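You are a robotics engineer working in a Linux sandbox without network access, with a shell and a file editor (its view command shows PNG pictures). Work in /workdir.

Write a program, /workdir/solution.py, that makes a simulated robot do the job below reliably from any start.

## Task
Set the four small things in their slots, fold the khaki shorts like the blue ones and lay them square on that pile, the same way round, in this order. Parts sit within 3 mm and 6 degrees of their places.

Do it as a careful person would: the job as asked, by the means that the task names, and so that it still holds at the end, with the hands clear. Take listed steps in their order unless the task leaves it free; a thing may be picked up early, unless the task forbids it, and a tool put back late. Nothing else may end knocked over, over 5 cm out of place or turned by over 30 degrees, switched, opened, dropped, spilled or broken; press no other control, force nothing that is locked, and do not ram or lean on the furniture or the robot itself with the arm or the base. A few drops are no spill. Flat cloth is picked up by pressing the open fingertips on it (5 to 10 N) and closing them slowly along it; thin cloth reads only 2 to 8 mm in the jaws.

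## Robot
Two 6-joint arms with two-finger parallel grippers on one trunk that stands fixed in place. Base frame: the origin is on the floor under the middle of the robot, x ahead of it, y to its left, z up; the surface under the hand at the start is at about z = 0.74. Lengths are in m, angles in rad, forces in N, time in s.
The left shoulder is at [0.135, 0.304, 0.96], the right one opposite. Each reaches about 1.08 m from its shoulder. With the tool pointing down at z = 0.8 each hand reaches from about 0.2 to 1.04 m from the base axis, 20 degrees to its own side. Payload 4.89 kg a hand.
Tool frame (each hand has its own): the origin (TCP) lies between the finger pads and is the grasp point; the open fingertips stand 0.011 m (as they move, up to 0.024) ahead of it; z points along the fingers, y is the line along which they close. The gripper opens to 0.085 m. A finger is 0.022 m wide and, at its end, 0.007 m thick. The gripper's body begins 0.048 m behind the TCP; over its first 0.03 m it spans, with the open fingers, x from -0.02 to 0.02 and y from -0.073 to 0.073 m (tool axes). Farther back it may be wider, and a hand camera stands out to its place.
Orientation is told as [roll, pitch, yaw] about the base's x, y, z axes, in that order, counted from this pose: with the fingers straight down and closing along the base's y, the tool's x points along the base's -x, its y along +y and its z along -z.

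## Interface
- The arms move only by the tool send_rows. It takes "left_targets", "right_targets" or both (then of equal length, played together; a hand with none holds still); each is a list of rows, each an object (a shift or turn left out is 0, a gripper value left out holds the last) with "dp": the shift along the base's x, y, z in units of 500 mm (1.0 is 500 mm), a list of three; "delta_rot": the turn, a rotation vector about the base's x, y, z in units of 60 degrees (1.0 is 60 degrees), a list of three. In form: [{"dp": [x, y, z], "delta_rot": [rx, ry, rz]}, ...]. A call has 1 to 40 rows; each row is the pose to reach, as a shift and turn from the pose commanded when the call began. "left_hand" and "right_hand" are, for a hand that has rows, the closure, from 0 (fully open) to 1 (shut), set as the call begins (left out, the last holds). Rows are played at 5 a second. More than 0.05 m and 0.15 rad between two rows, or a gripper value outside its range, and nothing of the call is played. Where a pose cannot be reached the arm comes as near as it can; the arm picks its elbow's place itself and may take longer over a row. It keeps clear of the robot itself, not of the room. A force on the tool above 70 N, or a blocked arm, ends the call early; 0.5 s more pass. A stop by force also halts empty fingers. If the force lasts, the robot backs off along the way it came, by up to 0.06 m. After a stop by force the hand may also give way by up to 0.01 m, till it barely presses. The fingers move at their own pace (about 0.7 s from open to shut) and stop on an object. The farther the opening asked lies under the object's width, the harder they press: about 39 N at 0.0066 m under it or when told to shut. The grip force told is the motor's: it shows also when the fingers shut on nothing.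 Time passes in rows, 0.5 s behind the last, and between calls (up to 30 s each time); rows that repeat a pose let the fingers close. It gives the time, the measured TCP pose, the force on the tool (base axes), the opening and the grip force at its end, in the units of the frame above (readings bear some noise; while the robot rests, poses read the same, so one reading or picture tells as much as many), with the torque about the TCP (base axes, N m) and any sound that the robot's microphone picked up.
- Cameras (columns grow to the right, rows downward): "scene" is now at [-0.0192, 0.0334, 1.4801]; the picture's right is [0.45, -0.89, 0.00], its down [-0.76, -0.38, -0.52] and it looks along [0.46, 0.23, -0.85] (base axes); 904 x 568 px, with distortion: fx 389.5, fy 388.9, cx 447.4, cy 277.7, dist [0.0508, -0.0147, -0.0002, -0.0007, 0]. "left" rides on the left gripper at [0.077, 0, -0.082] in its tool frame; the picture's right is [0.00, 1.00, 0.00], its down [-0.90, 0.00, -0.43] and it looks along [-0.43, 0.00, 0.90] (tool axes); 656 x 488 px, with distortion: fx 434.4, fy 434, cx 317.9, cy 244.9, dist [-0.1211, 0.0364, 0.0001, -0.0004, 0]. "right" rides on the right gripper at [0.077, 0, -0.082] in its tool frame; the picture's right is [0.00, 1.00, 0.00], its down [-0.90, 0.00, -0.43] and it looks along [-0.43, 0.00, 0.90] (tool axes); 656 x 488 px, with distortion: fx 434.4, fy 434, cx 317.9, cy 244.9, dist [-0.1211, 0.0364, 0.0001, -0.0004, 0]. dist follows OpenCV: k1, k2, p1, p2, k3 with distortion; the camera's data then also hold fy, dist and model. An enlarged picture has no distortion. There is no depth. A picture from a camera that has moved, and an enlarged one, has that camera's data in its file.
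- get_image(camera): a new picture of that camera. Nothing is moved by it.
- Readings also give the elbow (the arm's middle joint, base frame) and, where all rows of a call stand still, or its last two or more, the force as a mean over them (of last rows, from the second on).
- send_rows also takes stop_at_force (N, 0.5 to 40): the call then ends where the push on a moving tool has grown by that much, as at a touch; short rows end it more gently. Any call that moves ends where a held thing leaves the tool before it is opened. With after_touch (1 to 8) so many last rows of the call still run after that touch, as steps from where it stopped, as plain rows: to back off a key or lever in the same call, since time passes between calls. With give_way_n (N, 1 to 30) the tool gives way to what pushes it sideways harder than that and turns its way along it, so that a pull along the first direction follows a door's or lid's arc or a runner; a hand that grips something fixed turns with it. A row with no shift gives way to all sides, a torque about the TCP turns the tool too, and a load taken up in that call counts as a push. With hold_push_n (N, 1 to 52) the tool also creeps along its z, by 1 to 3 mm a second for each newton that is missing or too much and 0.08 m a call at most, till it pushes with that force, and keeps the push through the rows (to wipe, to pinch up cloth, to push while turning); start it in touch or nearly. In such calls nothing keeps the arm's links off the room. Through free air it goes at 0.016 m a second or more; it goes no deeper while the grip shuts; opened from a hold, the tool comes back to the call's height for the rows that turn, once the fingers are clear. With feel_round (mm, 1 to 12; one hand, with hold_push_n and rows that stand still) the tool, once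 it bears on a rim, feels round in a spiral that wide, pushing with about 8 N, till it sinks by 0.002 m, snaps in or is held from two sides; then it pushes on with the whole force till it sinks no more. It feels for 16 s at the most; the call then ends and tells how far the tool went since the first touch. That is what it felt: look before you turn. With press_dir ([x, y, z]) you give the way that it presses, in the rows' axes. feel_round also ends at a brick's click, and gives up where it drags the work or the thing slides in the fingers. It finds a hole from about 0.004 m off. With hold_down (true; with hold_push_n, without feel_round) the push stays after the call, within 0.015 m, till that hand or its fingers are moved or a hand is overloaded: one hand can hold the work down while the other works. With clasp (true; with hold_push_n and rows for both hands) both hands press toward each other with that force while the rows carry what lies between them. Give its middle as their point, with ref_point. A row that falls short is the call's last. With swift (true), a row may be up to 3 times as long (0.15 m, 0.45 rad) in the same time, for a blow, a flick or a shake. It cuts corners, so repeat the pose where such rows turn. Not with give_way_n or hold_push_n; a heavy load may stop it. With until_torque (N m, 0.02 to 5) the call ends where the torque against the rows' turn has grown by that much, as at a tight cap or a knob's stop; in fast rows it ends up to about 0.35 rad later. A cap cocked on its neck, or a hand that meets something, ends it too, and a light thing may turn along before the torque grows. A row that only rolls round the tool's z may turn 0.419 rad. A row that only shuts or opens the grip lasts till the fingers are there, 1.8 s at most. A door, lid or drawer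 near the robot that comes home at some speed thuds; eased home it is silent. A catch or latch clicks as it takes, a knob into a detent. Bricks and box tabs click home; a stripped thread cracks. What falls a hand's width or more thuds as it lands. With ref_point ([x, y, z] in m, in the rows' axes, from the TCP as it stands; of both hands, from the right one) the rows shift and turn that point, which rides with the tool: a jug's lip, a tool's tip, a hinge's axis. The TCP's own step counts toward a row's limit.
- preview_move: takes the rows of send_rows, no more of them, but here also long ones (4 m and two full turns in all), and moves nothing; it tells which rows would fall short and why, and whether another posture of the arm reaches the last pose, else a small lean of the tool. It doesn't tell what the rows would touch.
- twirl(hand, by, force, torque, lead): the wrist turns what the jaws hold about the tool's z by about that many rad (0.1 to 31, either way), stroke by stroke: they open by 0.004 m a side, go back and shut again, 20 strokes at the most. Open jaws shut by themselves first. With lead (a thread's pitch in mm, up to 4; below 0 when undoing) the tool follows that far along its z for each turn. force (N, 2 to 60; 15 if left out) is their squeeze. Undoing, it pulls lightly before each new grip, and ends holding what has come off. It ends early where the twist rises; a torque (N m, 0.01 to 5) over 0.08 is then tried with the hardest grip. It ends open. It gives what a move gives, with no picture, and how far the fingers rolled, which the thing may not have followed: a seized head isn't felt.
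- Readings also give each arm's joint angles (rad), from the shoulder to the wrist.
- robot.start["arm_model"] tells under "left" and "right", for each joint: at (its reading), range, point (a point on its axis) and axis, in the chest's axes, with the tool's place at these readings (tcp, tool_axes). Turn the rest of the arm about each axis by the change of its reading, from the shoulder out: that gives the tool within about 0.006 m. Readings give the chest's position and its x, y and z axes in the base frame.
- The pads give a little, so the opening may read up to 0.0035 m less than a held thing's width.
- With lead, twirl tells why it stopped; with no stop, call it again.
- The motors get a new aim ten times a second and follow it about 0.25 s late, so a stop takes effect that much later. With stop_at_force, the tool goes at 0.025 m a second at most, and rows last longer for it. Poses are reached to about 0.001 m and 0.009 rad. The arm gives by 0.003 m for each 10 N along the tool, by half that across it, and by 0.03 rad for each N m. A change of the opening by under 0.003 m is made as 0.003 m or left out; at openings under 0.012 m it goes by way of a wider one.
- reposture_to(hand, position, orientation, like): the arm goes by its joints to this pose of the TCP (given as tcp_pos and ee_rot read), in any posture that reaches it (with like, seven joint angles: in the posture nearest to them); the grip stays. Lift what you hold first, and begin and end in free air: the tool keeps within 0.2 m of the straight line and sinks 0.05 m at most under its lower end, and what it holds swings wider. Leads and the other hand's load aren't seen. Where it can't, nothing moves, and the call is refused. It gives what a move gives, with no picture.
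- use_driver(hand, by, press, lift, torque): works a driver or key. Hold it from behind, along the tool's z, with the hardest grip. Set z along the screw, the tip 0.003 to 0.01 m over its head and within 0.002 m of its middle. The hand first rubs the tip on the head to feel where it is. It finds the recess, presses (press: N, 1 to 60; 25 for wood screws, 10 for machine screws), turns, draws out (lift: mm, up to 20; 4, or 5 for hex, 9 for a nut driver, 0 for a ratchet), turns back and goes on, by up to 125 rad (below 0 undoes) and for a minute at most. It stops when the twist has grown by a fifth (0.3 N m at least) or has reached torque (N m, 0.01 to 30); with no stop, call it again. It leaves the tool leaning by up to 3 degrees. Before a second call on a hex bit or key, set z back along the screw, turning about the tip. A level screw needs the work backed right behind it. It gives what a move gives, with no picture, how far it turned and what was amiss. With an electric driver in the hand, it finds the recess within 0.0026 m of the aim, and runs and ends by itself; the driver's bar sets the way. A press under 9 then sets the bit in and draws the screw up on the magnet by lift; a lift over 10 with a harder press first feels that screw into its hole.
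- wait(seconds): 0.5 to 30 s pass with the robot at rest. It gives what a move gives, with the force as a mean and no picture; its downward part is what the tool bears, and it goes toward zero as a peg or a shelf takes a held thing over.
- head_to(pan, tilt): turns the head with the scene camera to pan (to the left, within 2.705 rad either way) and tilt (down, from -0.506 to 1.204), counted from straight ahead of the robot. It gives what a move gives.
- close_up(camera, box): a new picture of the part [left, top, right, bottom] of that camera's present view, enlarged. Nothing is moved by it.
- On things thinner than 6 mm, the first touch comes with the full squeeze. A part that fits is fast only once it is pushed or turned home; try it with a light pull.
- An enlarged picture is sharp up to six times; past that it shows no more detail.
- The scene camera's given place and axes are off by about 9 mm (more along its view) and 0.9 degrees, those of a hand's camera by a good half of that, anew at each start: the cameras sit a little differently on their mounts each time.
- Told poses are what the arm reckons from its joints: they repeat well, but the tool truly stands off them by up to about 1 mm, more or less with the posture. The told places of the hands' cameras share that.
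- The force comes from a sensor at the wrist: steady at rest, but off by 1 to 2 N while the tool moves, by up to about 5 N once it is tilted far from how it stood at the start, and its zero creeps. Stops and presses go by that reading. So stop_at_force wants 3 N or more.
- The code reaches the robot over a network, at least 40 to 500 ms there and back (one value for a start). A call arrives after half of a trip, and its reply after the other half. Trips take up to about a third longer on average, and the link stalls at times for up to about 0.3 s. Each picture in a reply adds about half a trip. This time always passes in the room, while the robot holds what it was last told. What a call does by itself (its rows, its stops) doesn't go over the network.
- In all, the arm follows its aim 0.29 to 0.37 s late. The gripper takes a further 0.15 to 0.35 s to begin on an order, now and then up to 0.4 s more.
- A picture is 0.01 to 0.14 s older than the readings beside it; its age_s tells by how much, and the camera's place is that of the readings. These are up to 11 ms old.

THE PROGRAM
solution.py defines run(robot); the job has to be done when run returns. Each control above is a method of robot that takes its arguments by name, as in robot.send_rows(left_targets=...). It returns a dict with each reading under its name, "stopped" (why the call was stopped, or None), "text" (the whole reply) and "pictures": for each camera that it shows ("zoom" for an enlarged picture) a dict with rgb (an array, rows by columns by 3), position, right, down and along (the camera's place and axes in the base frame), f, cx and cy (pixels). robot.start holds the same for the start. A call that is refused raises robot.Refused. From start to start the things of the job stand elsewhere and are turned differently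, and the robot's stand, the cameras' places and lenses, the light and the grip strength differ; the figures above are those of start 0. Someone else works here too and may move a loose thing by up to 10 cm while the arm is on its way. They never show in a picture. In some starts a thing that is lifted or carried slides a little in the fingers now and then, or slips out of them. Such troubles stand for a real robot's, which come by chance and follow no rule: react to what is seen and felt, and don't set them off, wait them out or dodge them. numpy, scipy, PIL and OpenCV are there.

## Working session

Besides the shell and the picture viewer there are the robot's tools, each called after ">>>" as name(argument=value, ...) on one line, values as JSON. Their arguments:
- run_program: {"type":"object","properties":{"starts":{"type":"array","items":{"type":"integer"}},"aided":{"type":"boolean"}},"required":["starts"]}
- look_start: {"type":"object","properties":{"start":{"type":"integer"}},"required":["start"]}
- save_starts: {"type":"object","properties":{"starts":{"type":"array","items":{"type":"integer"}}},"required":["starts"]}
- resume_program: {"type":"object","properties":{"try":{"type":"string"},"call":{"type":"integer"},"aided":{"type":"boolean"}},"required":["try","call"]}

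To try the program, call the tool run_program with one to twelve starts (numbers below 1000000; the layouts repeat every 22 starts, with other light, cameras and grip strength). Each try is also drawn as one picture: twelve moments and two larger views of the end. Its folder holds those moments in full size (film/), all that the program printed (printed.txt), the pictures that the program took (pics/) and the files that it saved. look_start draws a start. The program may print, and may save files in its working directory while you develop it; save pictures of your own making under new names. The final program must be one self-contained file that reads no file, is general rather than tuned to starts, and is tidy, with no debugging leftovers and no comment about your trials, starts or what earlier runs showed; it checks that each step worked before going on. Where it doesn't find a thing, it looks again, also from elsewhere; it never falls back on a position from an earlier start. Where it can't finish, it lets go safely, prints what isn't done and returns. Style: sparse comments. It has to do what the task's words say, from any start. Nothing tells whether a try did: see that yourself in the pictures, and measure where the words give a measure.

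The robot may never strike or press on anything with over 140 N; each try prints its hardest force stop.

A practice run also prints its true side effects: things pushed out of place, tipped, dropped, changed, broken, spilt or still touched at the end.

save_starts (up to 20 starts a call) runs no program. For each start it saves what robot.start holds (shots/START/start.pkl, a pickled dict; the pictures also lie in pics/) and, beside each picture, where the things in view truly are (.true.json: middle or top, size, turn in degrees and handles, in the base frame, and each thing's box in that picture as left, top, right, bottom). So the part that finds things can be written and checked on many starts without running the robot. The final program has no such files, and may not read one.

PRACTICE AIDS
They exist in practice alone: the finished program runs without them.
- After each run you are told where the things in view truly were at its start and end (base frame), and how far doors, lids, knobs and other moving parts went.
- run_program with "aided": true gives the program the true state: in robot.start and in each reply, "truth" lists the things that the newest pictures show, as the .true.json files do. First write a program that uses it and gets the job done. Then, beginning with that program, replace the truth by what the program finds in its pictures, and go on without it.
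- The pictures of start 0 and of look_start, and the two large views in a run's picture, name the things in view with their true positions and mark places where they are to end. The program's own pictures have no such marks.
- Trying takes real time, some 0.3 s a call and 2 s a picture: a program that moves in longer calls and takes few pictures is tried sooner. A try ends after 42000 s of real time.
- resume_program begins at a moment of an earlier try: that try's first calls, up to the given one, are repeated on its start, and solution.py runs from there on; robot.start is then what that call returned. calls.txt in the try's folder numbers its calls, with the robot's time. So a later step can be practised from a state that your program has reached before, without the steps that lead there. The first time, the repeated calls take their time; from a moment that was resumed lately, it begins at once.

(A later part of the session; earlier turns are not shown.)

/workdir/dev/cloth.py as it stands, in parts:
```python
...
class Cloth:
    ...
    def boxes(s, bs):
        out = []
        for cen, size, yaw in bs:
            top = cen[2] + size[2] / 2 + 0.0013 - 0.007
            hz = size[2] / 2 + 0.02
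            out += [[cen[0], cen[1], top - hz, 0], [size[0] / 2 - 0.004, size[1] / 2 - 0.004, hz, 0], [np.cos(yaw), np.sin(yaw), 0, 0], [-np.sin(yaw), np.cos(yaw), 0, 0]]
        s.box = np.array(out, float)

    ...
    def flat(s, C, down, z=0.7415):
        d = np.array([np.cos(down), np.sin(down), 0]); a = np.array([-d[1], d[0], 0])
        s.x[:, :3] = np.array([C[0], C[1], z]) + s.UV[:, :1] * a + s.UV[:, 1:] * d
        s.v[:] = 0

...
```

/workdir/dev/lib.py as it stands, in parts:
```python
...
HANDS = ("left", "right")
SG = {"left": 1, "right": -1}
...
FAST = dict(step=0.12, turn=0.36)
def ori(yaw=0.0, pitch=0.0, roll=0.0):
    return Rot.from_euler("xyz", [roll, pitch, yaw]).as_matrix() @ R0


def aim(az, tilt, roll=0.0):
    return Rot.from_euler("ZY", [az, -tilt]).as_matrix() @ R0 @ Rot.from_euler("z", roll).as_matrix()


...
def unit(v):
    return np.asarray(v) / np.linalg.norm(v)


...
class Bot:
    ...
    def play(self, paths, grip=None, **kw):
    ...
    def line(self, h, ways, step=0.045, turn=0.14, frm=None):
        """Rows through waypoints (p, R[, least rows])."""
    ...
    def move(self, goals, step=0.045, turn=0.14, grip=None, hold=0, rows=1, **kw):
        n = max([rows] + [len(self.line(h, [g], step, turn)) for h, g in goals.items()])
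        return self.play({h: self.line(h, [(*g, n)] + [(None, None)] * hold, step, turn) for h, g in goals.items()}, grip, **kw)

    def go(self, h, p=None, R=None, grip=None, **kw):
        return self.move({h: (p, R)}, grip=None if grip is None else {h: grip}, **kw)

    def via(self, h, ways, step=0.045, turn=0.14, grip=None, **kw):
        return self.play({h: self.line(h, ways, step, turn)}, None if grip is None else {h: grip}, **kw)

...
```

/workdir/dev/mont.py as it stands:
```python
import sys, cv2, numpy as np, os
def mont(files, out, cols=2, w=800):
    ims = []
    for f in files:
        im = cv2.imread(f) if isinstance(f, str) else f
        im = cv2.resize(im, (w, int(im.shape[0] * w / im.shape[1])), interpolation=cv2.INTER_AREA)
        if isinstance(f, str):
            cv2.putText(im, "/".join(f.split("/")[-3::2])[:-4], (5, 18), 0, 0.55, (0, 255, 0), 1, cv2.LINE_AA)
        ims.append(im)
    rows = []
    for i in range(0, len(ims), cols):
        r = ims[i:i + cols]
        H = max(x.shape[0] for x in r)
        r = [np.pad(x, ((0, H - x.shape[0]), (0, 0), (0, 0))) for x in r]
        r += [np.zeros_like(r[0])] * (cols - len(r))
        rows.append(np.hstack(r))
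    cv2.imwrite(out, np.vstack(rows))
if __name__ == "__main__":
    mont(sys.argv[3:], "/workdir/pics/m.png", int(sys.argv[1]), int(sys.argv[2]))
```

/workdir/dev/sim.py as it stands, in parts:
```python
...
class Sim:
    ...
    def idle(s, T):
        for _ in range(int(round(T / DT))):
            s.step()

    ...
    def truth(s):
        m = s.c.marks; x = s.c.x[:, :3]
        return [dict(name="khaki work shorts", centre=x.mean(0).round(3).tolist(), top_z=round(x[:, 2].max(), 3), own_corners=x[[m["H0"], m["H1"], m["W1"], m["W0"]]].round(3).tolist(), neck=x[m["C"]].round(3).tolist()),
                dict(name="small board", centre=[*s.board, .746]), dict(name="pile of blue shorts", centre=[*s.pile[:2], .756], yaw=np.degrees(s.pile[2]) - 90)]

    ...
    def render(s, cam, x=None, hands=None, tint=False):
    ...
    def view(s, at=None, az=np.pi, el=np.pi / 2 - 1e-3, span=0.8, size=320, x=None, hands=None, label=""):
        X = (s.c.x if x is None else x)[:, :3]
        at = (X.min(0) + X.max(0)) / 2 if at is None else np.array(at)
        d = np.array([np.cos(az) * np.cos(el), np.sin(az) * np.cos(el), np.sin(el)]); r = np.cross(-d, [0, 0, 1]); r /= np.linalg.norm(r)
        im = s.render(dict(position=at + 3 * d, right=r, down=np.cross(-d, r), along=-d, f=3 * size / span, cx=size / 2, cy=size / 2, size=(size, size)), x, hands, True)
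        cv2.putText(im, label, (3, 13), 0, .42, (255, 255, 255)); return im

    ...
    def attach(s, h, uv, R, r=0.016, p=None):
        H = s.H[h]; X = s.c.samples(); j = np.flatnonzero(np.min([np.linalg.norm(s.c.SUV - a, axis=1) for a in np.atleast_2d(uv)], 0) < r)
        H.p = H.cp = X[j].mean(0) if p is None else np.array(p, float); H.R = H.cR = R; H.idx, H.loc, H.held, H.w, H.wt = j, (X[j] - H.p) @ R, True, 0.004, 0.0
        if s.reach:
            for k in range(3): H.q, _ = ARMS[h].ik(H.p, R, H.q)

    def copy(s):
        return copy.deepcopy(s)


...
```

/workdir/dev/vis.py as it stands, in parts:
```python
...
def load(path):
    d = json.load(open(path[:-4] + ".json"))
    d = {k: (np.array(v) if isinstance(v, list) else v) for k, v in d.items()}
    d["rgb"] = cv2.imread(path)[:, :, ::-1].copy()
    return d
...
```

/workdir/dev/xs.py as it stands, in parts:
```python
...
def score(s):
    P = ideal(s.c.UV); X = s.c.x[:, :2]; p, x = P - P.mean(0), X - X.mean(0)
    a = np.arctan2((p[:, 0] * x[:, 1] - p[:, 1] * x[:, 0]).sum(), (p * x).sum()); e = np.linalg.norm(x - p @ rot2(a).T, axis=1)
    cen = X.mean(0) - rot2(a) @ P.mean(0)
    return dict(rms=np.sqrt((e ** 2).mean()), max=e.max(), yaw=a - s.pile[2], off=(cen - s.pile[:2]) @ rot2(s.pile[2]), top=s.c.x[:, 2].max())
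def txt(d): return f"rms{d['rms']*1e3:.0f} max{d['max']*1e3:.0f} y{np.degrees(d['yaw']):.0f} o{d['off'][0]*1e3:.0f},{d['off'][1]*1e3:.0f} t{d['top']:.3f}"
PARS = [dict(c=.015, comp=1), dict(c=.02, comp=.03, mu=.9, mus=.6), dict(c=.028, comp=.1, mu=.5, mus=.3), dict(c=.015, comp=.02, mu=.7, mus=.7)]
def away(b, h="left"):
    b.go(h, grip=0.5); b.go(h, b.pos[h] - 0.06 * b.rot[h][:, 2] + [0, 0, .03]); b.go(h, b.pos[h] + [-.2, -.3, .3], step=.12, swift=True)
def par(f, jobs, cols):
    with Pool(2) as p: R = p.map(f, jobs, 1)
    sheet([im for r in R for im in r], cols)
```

```bash
cd /workdir/dev; cat > x6.py <<'E'
from xs import *
import vis
c22=vis.load('/workdir/runs/008_start0/pics/022_scene.png'); c31=vis.load('/workdir/runs/008_start0/pics/031_scene.png'); c40=vis.load('/workdir/runs/008_start66/pics/040_left.png')
for c in (c22,c31,c40): c['size']=c['rgb'].shape[1::-1]
def f(P):
    s=Sim(0,reach=False,**P); s.c.flat((.9,.45),np.pi); s.attach("right",(.295,.462),aim(.7,1.57,-1.57)); b=Bot(s)
    b.go("right",[.58,-.03,1.72]); s.idle(8)
    x=s.c.x[:,:3]; m=s.c.marks; d={k:np.round(x[j]-[.58,-.03,1.72],2).tolist() for k,j in m.items() if k in("H0","W0","W1","C")}
    im1=cv2.resize(s.render(c22)[:450,400:560],(142,400))
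    s=Sim(0,reach=False,**P); s.c.flat((.9,.45),np.pi)
    for h in HANDS: s.attach(h,(-SG[h]*.298,.463),aim(0,1.57,SG[h]*1.57))
    b=Bot(s); b.move({h:([.7,.4+SG[h]*.29,1.3],aim(0,.9,SG[h]*1.57)) for h in HANDS}); b.move({h:([.6,.1+SG[h]*.335,1.3],None) for h in HANDS},rows=7); s.idle(1)
    im2=cv2.resize(s.render(c31)[240:510,200:680],(356,200)); drop=1.3-s.c.x[:,2].min()
    def both(x,z,t): b.move({h:([x,.45+SG[h]*.335,z],aim(0,t,SG[h]*1.57)) for h in HANDS})
    both(.9,1.25,.9); both(.9,.74+drop,.7); both(.75,.74+drop-.05,.7); both(.3,.8,0)
    b.move({h:(None,None) for h in HANDS},grip={h:0 for h in HANDS}); b.move({h:([.0,1.3*SG[h],1.2],ori(0)) for h in HANDS},**FAST)
    im3=cv2.resize(s.render(c40)[:368],(356,200)); im=np.hstack([im1,np.vstack([im2,im3])]); im=np.clip(im*1.4,0,255).astype(np.uint8)
    cv2.putText(im,str(P),(3,14),0,.45,(255,255,255)); print(P,d,round(drop,3))
    return [im]
par(f,[dict(c=c,comp=k) for k in (.01,.1,1) for c in (.012,.018,.025)],3)
E
time python3 x6.py; grep -A1 hang2 ../runs/008_start{0,22,66,88,53,44,110}/printed.txt | grep cloth | cut -c1-250
```

```text
{'c': 0.012, 'comp': 0.01} {'H0': [-0.01, 0.08, -0.68], 'W1': [0.08, 0.03, -0.45], 'W0': [0.06, 0.02, -0.65], 'C': [-0.03, -0.05, -0.53]} 0.423
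{'c': 0.012, 'comp': 0.1} {'H0': [-0.0, 0.07, -0.68], 'W1': [0.07, -0.01, -0.45], 'W0': [0.07, 0.04, -0.65], 'C': [-0.03, -0.04, -0.53]} 0.418
{'c': 0.025, 'comp': 0.1} {'H0': [-0.02, 0.02, -0.68], 'W1': [-0.03, -0.09, -0.43], 'W0': [0.06, 0.09, -0.65], 'C': [0.11, -0.01, -0.52]} 0.418
{'c': 0.018, 'comp': 1} {'H0': [0.01, -0.01, -0.68], 'W1': [0.09, -0.06, -0.44], 'W0': [0.08, 0.09, -0.64], 'C': [0.01, -0.02, -0.53]} 0.416
{'c': 0.018, 'comp': 0.01} {'H0': [-0.02, 0.06, -0.61], 'W1': [0.02, -0.06, -0.45], 'W0': [0.01, -0.04, -0.65], 'C': [0.08, 0.06, -0.53]} 0.422
{'c': 0.025, 'comp': 0.01} {'H0': [-0.06, -0.01, -0.68], 'W1': [-0.01, -0.07, -0.44], 'W0': [0.05, 0.03, -0.65], 'C': [0.12, 0.02, -0.53]} 0.422
{'c': 0.018, 'comp': 0.1} {'H0': [0.01, 0.03, -0.68], 'W1': [0.08, -0.01, -0.45], 'W0': [0.06, 0.03, -0.65], 'C': [-0.04, -0.05, -0.52]} 0.418
{'c': 0.012, 'comp': 1} {'H0': [0.06, -0.0, -0.67], 'W1': [0.08, -0.04, -0.44], 'W0': [0.08, 0.08, -0.64], 'C': [0.02, -0.03, -0.53]} 0.416
{'c': 0.025, 'comp': 1} {'H0': [-0.02, 0.02, -0.68], 'W1': [-0.03, -0.09, -0.43], 'W0': [0.06, 0.1, -0.64], 'C': [0.11, -0.01, -0.52]} 0.416
../runs/008_start0/printed.txt-   cloth {'centre': [0.582, 0.021, 1.338], 'top_z': 1.731, 'own_corners': [[0.605, -0.045, 1.731], [0.633, 0.048, 1.042], [0.508, 0.069, 1.079], [0.679, 0.0, 1.29]], 'lies_open': 0.11, 'neck': [0.538, -0.043, 1.199]}
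../runs/008_start22/printed.txt-   cloth {'centre': [0.567, -0.03, 1.318], 'top_z': 1.722, 'own_corners': [[0.575, -0.051, 1.721], [0.642, -0.044, 1.029], [0.531, -0.012, 1.056], [0.52, 0.007, 1.257]], 'lies_open': 0.1, 'neck': [0.517, -0.129, 1.181]
../runs/008_start66/printed.txt-   cloth {'centre': [0.582, -0.002, 1.326], 'top_z': 1.73, 'own_corners': [[0.6, -0.042, 1.727], [0.6, 0.02, 1.024], [0.519, -0.049, 1.065], [0.663, 0.077, 1.282]], 'lies_open': 0.09, 'neck': [0.62, -0.055, 1.193]}
../runs/008_start88/printed.txt-   cloth {'centre': [0.553, -0.043, 1.322], 'top_z': 1.721, 'own_corners': [[0.589, -0.039, 1.719], [0.519, -0.006, 1.029], [0.565, -0.096, 1.064], [0.472, -0.039, 1.264]], 'lies_open': 0.1, 'neck': [0.601, -0.142, 1.1
../runs/008_start53/printed.txt-   cloth {'centre': [0.576, 0.001, 1.34], 'top_z': 1.724, 'own_corners': [[0.608, 0.036, 1.724], [0.532, -0.006, 1.046], [0.514, -0.078, 1.083], [0.608, 0.06, 1.289]], 'lies_open': 0.12, 'neck': [0.646, -0.053, 1.207]}
../runs/008_start44/printed.txt-   cloth {'centre': [0.555, -0.014, 1.335], 'top_z': 1.723, 'own_corners': [[0.597, -0.055, 1.719], [0.589, -0.034, 1.037], [0.481, 0.048, 1.079], [0.575, -0.143, 1.293]], 'lies_open': 0.12, 'neck': [0.526, -0.057, 1.1
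../runs/008_start110/printed.txt-   cloth {'centre': [0.596, 0.008, 1.36], 'top_z': 1.721, 'own_corners': [[0.624, -0.059, 1.688], [0.579, 0.075, 1.069], [0.628, -0.027, 1.107], [0.589, -0.018, 1.335]], 'lies_open': 0.1, 'neck': [0.705, -0.004, 1.24]
real	0m29.675s
user	0m52.796s
sys	0m0.362s
```

View /workdir/pics/m.png

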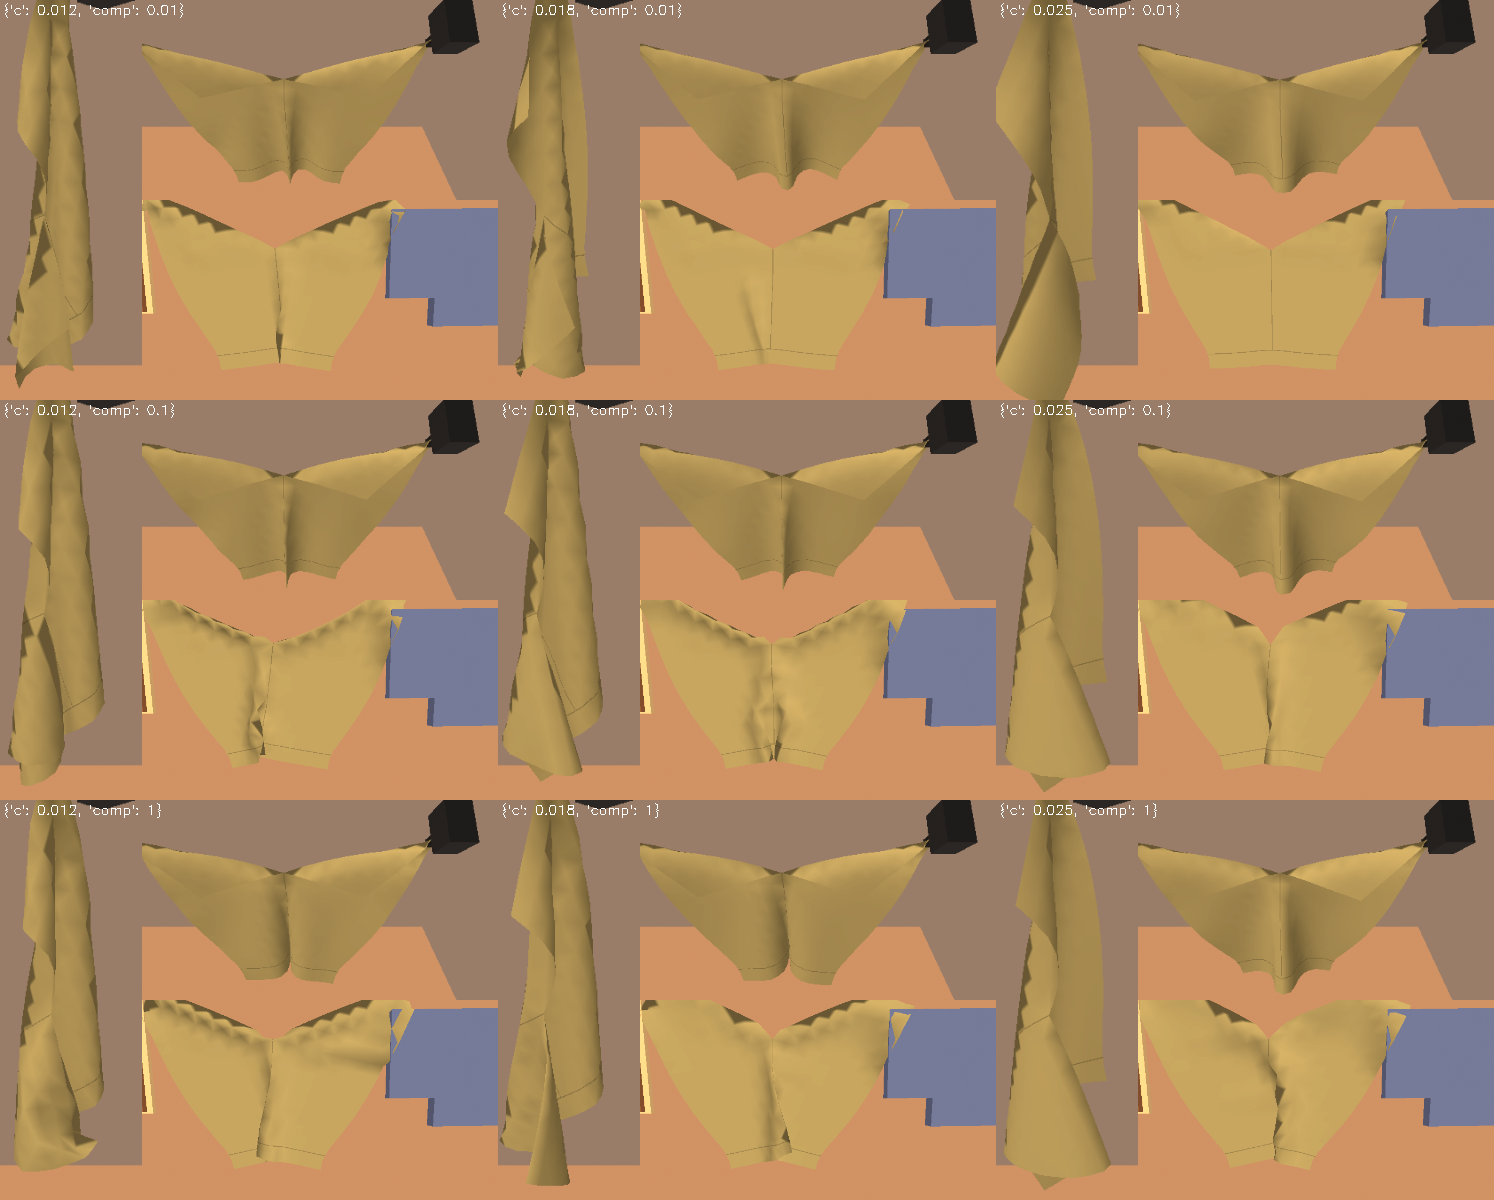

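```bash
cd /workdir/dev
python3 - <<'E'
s=open('xs.py').read()
s=s.replace(s[s.index("PARS ="):s.index("def away")],"PARS = [dict(c=.018, comp=.02, mu=.8, mus=.5), dict(c=.021, comp=.05, mu=.6, mus=.6), dict(c=.025, comp=.02, mu=.5, mus=.3), dict(c=.02, comp=.01, mu=1.0, mus=.8)]\n")
open('xs.py','w').write(s)
E
cat > x4.py <<'E'
from xs import *
def hh(s,L=.66,yc=.45,x=.4):
    s.c.flat((1.0,yc),np.pi); s.reach=False
    for h,u in (("left",-.298),("right",.298)): s.attach(h,(u,.463),aim(0,1.57,SG[h]*1.57))
    b=Bot(s); b.move({h:([.7,yc+SG[h]*.29,1.3],aim(0,.3,SG[h]*1.57)) for h in HANDS}); b.move({h:([x,yc+SG[h]*L/2,1.25],aim(0,.3,SG[h]*1.57)) for h in HANDS},rows=7); s.idle(1)
    return b
def f(job):
    P,lay,dy=job; S=260
    s=Sim(lay,**P); yc=s.board[1]+.40; edge=s.board[0]-.185; L=.62
    b=hh(s,L,yc); drop=1.25-s.c.x[:,2].min(); z=.74+drop
    ims=[]
    far=min(edge+.6,.06+np.sqrt(1.04**2-(yc-L/2+.42)**2))
    ways=[(max(.36,edge),z+.02,.3),(max(.36,edge)+.17,z-.05,.5),(far,.74+.27 if far<edge+.45 else .74+.2,1.0)]
    paths={h:b.line(h,[([x,yc+SG[h]*L/2,z],aim(0,t,SG[h]*1.57)) for x,z,t in ways]) for h in HANDS}
    xe=max(far+.03,edge+.42)
    paths["left"]+=b.line("left",[([xe,yc+dy,.83],aim(0,.8,1.57),8)],frm=paths["left"][-1]); paths["right"]+=b.line("right",[([far,yc-L/2,.83],aim(0,.8,-1.57),8)],frm=paths["right"][-1])
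    b.play(paths)
    b.move({h:(None,None) for h in HANDS},grip={h:0 for h in HANDS}); b.move({h:([.3,1.3*SG[h],1.2],ori(0)) for h in HANDS},**FAST)
    ims+=[s.view(span=.7,size=S,label=f"dy {dy}")]
    C=np.array(s.truth()[0]["own_corners"])[2:]; C=C[np.argsort(-C[:,1])]; a,z=C[:,:2]
    u=unit(z-a); v=np.array([-u[1],u[0]]); yaw=np.arctan2(v[1],v[0])
    p=a+.012*u+.017*v
    b.go("left",[*p,.80],ori(yaw),grip=.5,**FAST); b.go("left",[*p,.75],stop_at_force=4); b.go("left",grip=1,hold=4,hold_push_n=6)
    q=z-.015*u+.017*v; m=(p+q)/2; r=np.linalg.norm(q-p)/2
    b.via("left",[([*(m-r*np.cos(t)*u),.767+.6*r*np.sin(t)+.012*t/np.pi],None) for t in np.linspace(0,np.pi,13)[1:]])
    b.go("left",grip=.5); b.via("left",[(b.pos["left"]+[0,0,.1],None),([.3,1.3,1.2],None)],**FAST)
    ims+=[s.view(span=.6,size=S)]
    return ims
par(f,[(P,l,dy) for l in (0,12) for dy in (.08,-.02,-.12) for P in PARS[:3]],6)
E
time python3 x4.py
```

```text
real	0m42.626s
user	1m23.727s
sys	0m0.142s
```

View /workdir/pics/m.png

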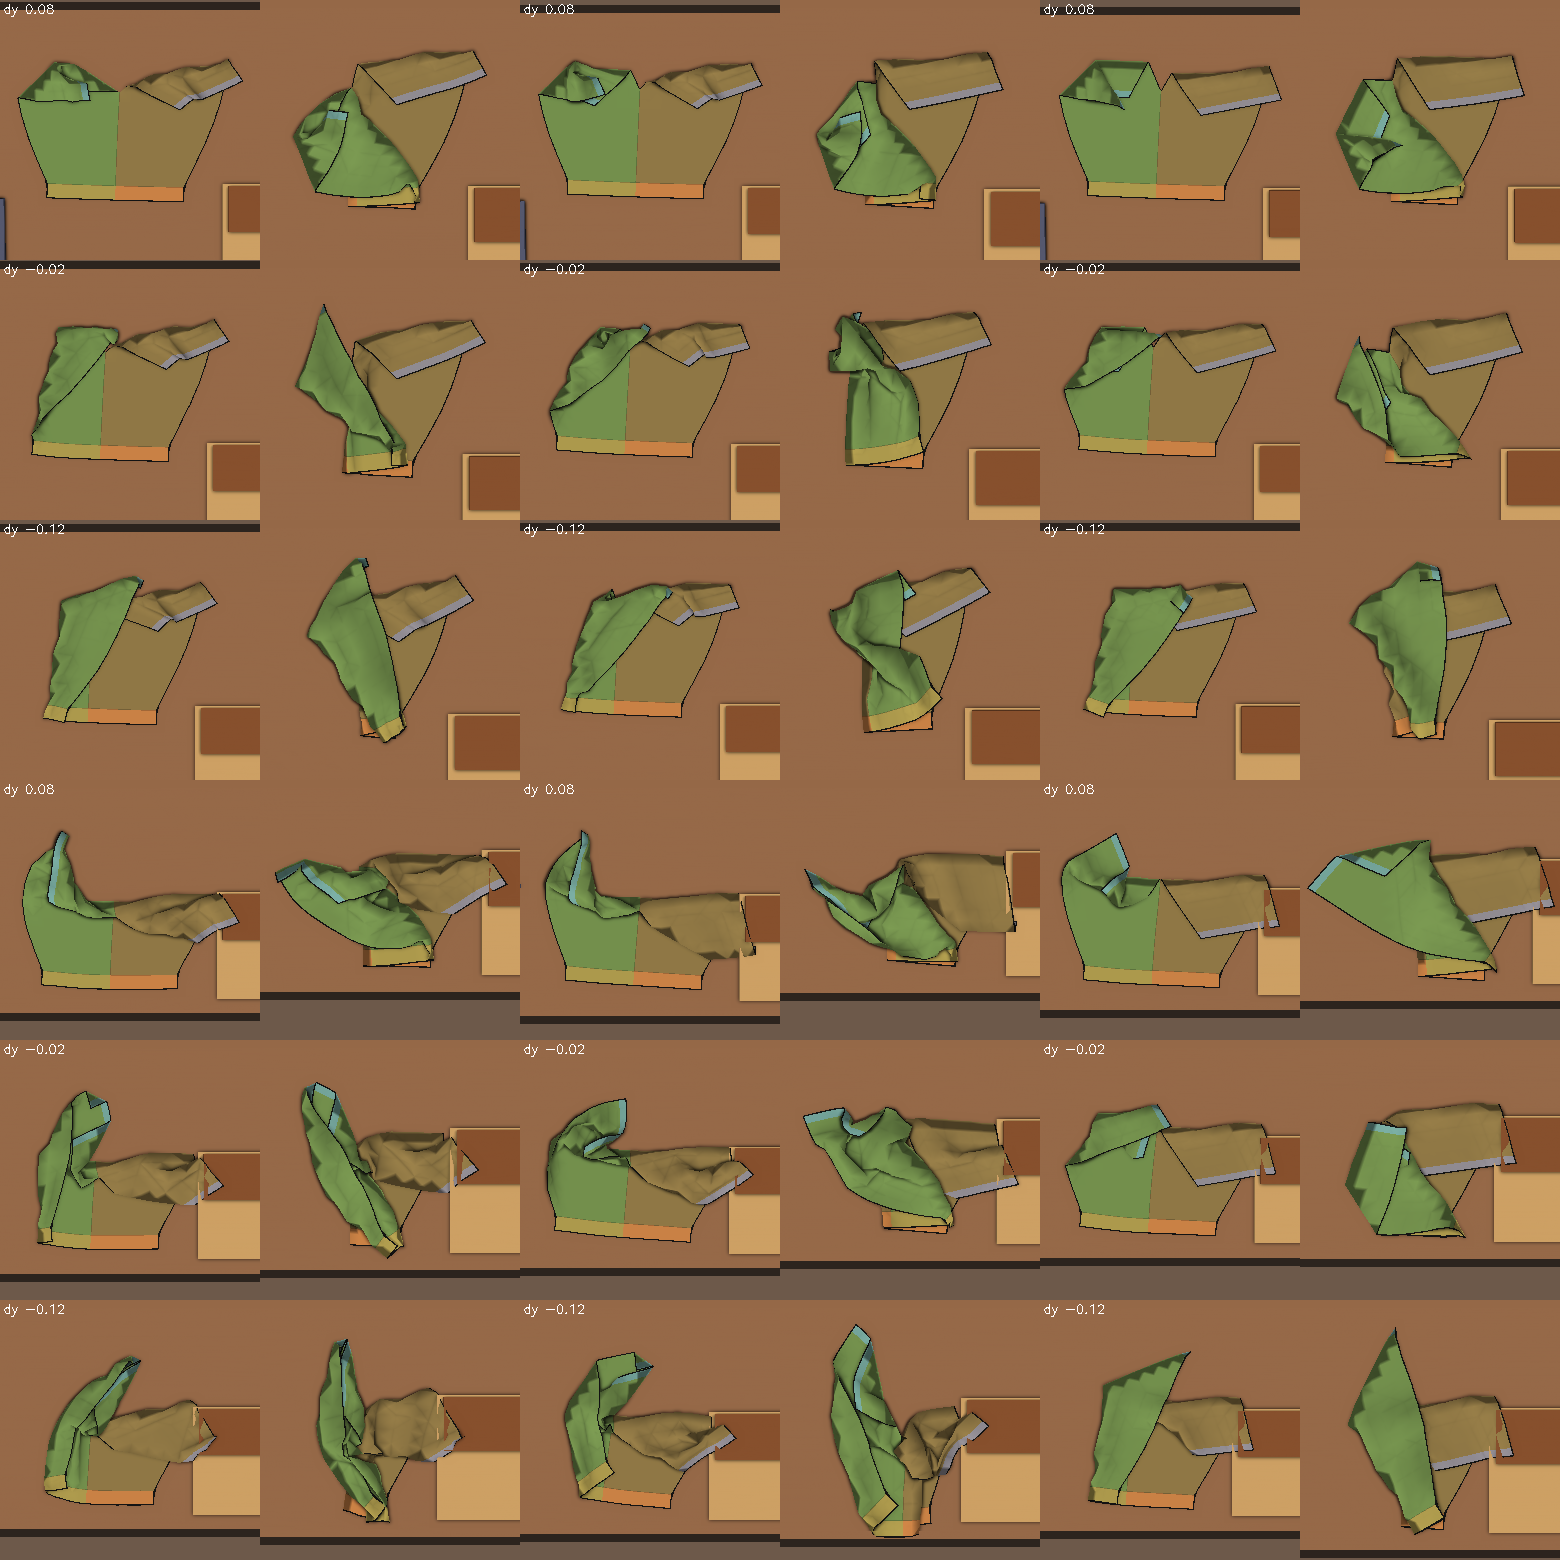

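```bash
cd /workdir/dev
cat > x7.py <<'E'
from xs import *
def hh(s,L=.66,yc=.45,x=.4):
    s.c.flat((1.0,yc),np.pi); s.reach=False
    for h,u in (("left",-.298),("right",.298)): s.attach(h,(u,.463),aim(0,1.57,SG[h]*1.57))
    b=Bot(s); b.move({h:([.7,yc+SG[h]*.29,1.3],aim(0,.3,SG[h]*1.57)) for h in HANDS}); b.move({h:([x,yc+SG[h]*L/2,1.25],aim(0,.3,SG[h]*1.57)) for h in HANDS},rows=7); s.idle(1)
    return b
def off(b):
    b.move({h:(None,None) for h in HANDS},grip={h:0.4 for h in HANDS}); b.play({h:b.line(h,[(b.pos[h]+[0,0,.1],None),([.3,1.3*SG[h],1.2],ori(0))],**FAST) for h in HANDS})
def pinch(b,G,w=.3):
    b.move({h:([*p,.80],R) for h,(p,R) in G.items()},grip={h:w for h in G},**FAST)
    b.move({h:([*p,.765],R) for h,(p,R) in G.items()}); b.move({h:(None,None) for h in G},grip={h:1 for h in G},hold=4,hold_push_n=6)
def f(job):
    P,vk,dirn=job; S=260
    s=Sim(0,**P); s.B=[((.7,.5,.72),(2,2,.04),0)]; s.c.boxes(s.B); yc=.45; edge=.2; L=.62
    b=hh(s,L,yc); drop=1.25-s.c.x[:,2].min(); z=.74+drop
    ways=[(.36,z+.02,.3),(.53,z-.05,.5),(.8,.94,1.0),(.87,.81,.8)]
    b.play({h:b.line(h,[([x,yc+SG[h]*L/2,z],aim(0,t,SG[h]*1.57)) for x,z,t in ways]) for h in HANDS}); off(b)
    ims=[s.view(span=.7,size=S,label=f"vk {vk} {dirn}")]
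    C=np.array(s.truth()[0]["own_corners"])[2:]; C=C[np.argsort(-C[:,1])]; a,z=C[:,:2]
    u=unit(z-a); v=np.array([-u[1],u[0]]); yaw=np.arctan2(v[1],v[0]); c=(a+z)/2
    pinch(b,{"right":(c+.018*v,ori(yaw)),"left":(c+vk*v,ori(yaw))})
    p={h:b.pos[h].copy() for h in HANDS}; up=lambda y,z:{h:(p[h]+[0,y,z-.767],None) for h in HANDS}
    b.move(up(0,1.15)); s.idle(1); ims+=[s.view(el=.1,az=-1.57,span=.6,size=S)]
    b.play({h:b.line(h,[up(y*dirn,z)[h] for y,z in ((0,1.1),(.2,.98),(.3,.92),(.55,.78))]) for h in HANDS}); off(b)
    ims+=[s.view(span=.6,size=S)]
    m=s.c.marks; C=s.c.x[m["C"],:2]; W=(s.c.x[m["W0"],:2]+s.c.x[m["W1"],:2])/2; u=unit(W-C); v=dirn*np.array([-u[1],u[0]]); yaw=np.arctan2(v[1],v[0])
    hc,hw=("left","right") if dirn>0 else ("right","left")
    pinch(b,{hc:(C+.018*u+.025*v,ori(yaw+1.57)),hw:(W-.018*u+.025*v,ori(yaw+1.57))},.45)
    d=np.linalg.norm(b.pos["left"]-b.pos["right"]); y={h:.5+SG[h]*d/2 for h in HANDS}; Rt=lambda t:Rot.from_euler("y",t).as_matrix()@ori(1.57)
    b.move({h:([.9,y[h],1.3],Rt(0)) for h in HANDS}); s.idle(1); ims+=[s.view(el=.1,span=.6,size=S)]
    pts=[(.9,1.25,0),(.85,1.2,0),(.7,1.14,-.1),(.45,1.0,-.3)]
    b.play({h:b.line(h,[([x,y[h],z],Rt(t)) for x,z,t in pts],.03) for h in HANDS}); xc=s.c.x[s.c.UV[:,1]>.47,0].mean()-.2
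    pts=[(xc,1.0,0),(xc+.12,.96,.2),(xc+.21,.87,.4),(xc+.245,.78,.5)]
    b.play({h:b.line(h,[([x,y[h],z],Rt(t)) for x,z,t in pts],.03) for h in HANDS}); off(b)
    ims+=[s.view(span=.5,size=S,label=txt(score(s)))]
    return ims
if __name__=="__main__": par(f,[(P,vk,1) for vk in (.18,.26) for P in PARS[:3]],5)
E
time python3 x7.py
```

```text
real	0m31.996s
user	1m2.026s
sys	0m0.098s
```

View /workdir/pics/m.png

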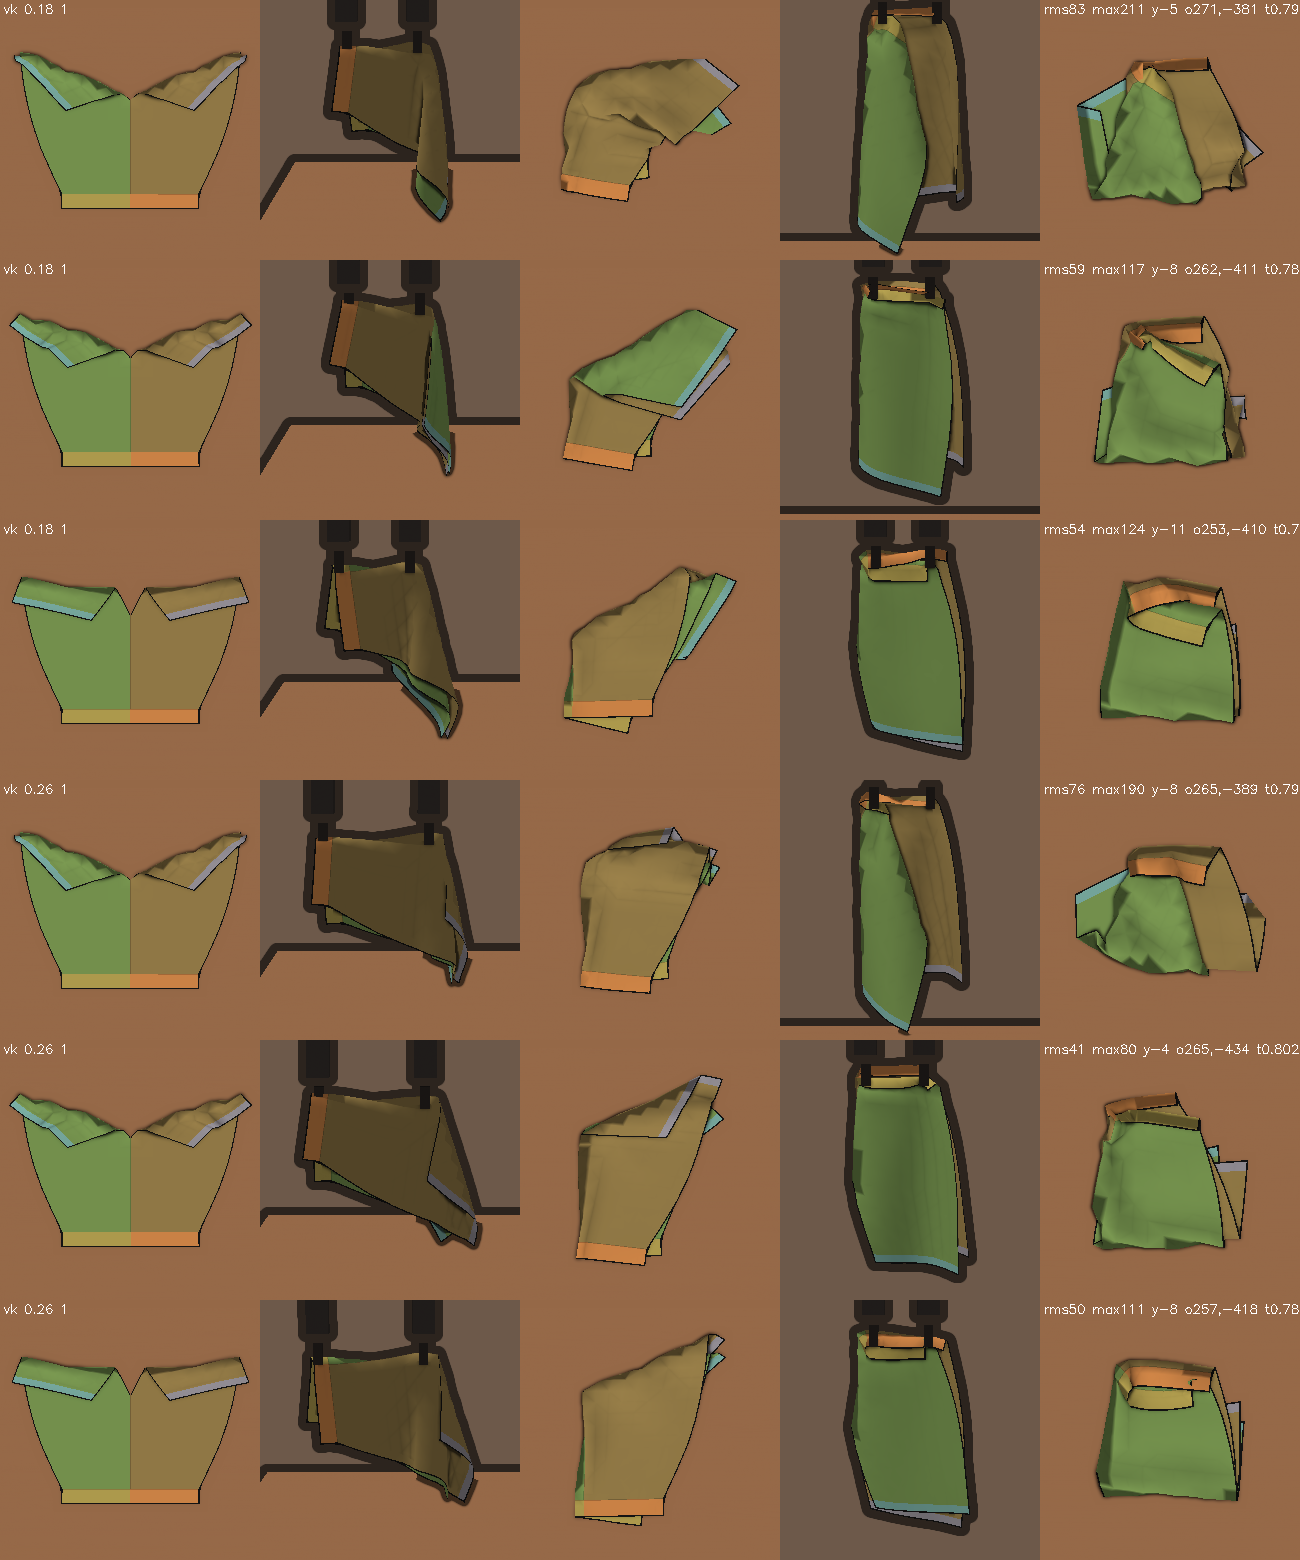

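```bash
cd /workdir; python3 dev/mont.py 4 400 $(for s in 0 66 88 53; do ls runs/008_start$s/pics/*_left.png | tail -4; done); for s in 0 66 88 53; do tail -7 runs/008_start$s/printed.txt | cut -c1-230; done
```

```text
[59.9|2175] clear | L [0.5497, 0.55, 1.2492] [-0.5, -0.5, -1.1] 0.0852 R [0.45, -0.0002, 1.15] [-0.4, 0.0, -0.2] 0.0847 
   cloth {'centre': [0.49, 0.453, 0.749], 'top_z': 0.811, 'own_corners': [[0.354, 0.106, 0.79], [0.352, 0.787, 0.807], [0.597, 0.652, 0.741], [0.602, 0.29, 0.741]], 'lies_open': 0.61, 'neck': [0.609, 0.461, 0.742]}
[64.9|2223] touch 3 0.3 | L [0.5767, 0.3271, 0.7633] [-0.1, 0.0, 3.0] 0.0595 R [0.45, -0.0003, 1.1499] [-0.4, 0.2, -0.1] 0.0847 stopped in row 1 (left hand): the force on the tool changed by as much as was asked; the commanded pos
[67.0|2269] press | L [0.577, 0.3272, 0.7629] [-0.8, -0.2, 4.9] 0.0595 R [0.4499, -0.0003, 1.1499] [-0.3, 0.2, -0.2] 0.0847 
[71.4|2388] pinch | L [0.5764, 0.3273, 0.7681] [0.1, 0.2, 5.8] 0.0036 R [0.4499, -0.0004, 1.1499] [-0.2, 0.2, -0.1] 0.0847 
[73.7|2434] lift | L [0.5755, 0.3272, 0.9522] [-0.2, -0.1, -2.2] 0.0031 R [0.45, -0.0002, 1.1498] [0.1, 0.2, 0.0] 0.0847 
   cloth {'centre': [0.524, 0.422, 0.789], 'top_z': 0.944, 'own_corners': [[0.443, 0.163, 0.752], [0.394, 0.733, 0.774], [0.617, 0.56, 0.742], [0.628, 0.25, 0.858]], 'lies_open': 0.4, 'neck': [0.596, 0.371, 0.772]}
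[60.3|2326] clear | L [0.5503, 0.5492, 1.25] [-0.3, 0.6, -0.5] 0.0847 R [0.4499, -0.0005, 1.15] [0.1, -1.0, -0.4] 0.0851 
   cloth {'centre': [0.497, 0.452, 0.748], 'top_z': 0.799, 'own_corners': [[0.325, 0.108, 0.791], [0.311, 0.78, 0.798], [0.707, 0.649, 0.747], [0.712, 0.289, 0.756]], 'lies_open': 0.7, 'neck': [0.711, 0.465, 0.743]}
[66.1|2371] touch 3 0.0 | L [0.6763, 0.316, 0.7543] [0.0, 0.2, 1.6] 0.0851 R [0.4499, -0.0004, 1.15] [-0.2, -1.3, -0.2] 0.0851 stopped in row 1 (left hand): the force on the tool changed by as much as was asked; the commanded pose
[68.4|2420] press | L [0.6765, 0.3161, 0.7531] [-0.3, 0.9, 9.7] 0.0855 R [0.4497, -0.0005, 1.1501] [-0.2, -1.3, -0.2] 0.0851 
[75.4|2583] pinch | L [0.6769, 0.3164, 0.7668] [0.8, 1.2, 10.1] 0.0065 R [0.4497, -0.0004, 1.1501] [-0.3, -1.6, 0.0] 0.0851 
[77.9|2632] lift | L [0.6747, 0.3164, 0.9468] [-0.5, 0.5, -1.4] 0.0049 R [0.4499, -0.0003, 1.15] [-0.5, -0.4, 0.3] 0.0851 
   cloth {'centre': [0.54, 0.429, 0.782], 'top_z': 0.958, 'own_corners': [[0.367, 0.174, 0.773], [0.348, 0.741, 0.787], [0.739, 0.54, 0.748], [0.707, 0.29, 0.95]], 'lies_open': 0.51, 'neck': [0.705, 0.379, 0.82]}
[55.9|2184] clear | L [0.5495, 0.5497, 1.2493] [0.7, 0.5, -0.3] 0.0851 R [0.4499, -0.0, 1.15] [-0.2, 0.0, -0.3] 0.0851 
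   cloth {'centre': [0.492, 0.475, 0.747], 'top_z': 0.799, 'own_corners': [[0.316, 0.15, 0.792], [0.361, 0.807, 0.787], [0.678, 0.693, 0.748], [0.709, 0.32, 0.754]], 'lies_open': 0.69, 'neck': [0.702, 0.502, 0.743]}
[60.1|2224] touch 3 0.3 | L [0.6728, 0.3463, 0.7625] [0.2, -1.1, 1.9] 0.0592 R [0.4496, -0.0001, 1.1501] [-0.1, -0.4, 0.0] 0.0851 stopped in row 1 (left hand): the force on the tool changed by as much as was asked; the commanded p
[61.7|2263] press | L [0.6728, 0.3464, 0.762] [-0.2, -1.0, 4.3] 0.0595 R [0.4495, -0.0001, 1.1501] [-0.1, -0.1, 0.0] 0.0851 
[65.7|2356] pinch | L [0.6728, 0.3466, 0.7672] [1.1, -0.6, 4.9] 0.0038 R [0.4495, -0.0001, 1.1501] [-0.1, 0.1, -0.1] 0.0851 
[67.5|2398] lift | L [0.6721, 0.3464, 0.9526] [0.5, -0.4, -2.2] 0.0038 R [0.4496, -0.0, 1.15] [0.0, 0.1, 0.2] 0.0851 
   cloth {'centre': [0.541, 0.448, 0.781], 'top_z': 0.953, 'own_corners': [[0.43, 0.148, 0.755], [0.414, 0.744, 0.798], [0.72, 0.585, 0.75], [0.71, 0.325, 0.937]], 'lies_open': 0.5, 'neck': [0.7, 0.417, 0.824]}
[55.4|1695] clear | L [0.5503, 0.6501, 1.2489] [-0.1, 1.1, -0.5] 0.0853 R [0.45, -0.0005, 1.1514] [-0.6, 0.0, 0.7] 0.0853 
   cloth {'centre': [0.53, 0.556, 0.746], 'top_z': 0.781, 'own_corners': [[0.318, 0.808, 0.753], [0.308, 0.234, 0.765], [0.762, 0.393, 0.748], [0.758, 0.726, 0.755]], 'lies_open': 0.8, 'neck': [0.745, 0.553, 0.742]}
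[59.5|1732] touch 2 0.5 | L [0.7251, 0.4195, 0.7651] [-0.4, 0.3, 2.8] 0.0425 R [0.4498, -0.0003, 1.1513] [-0.9, -0.4, 0.1] 0.0853 stopped in row 1 (left hand): the force on the tool changed by as much as was asked; the commanded p
[61.2|1772] press | L [0.7252, 0.4196, 0.7646] [-1.5, 0.2, 7.1] 0.0428 R [0.4496, -0.0004, 1.1514] [-0.9, -0.3, 0.6] 0.0853 
[64.8|1883] pinch | L [0.7259, 0.4195, 0.7667] [-0.5, 0.5, 6.8] 0.0048 R [0.4496, -0.0004, 1.1514] [-0.9, -0.3, 0.3] 0.0853 
[66.7|1950] lift | L [0.725, 0.4194, 0.9492] [-0.4, 0.6, -1.5] 0.0048 R [0.4499, -0.0002, 1.1513] [-1.0, -0.8, 0.2] 0.0853 
   cloth {'centre': [0.571, 0.532, 0.777], 'top_z': 0.945, 'own_corners': [[0.35, 0.82, 0.765], [0.421, 0.231, 0.765], [0.761, 0.391, 0.937], [0.788, 0.649, 0.755]], 'lies_open': 0.68, 'neck': [0.753, 0.484, 0.799]}
```

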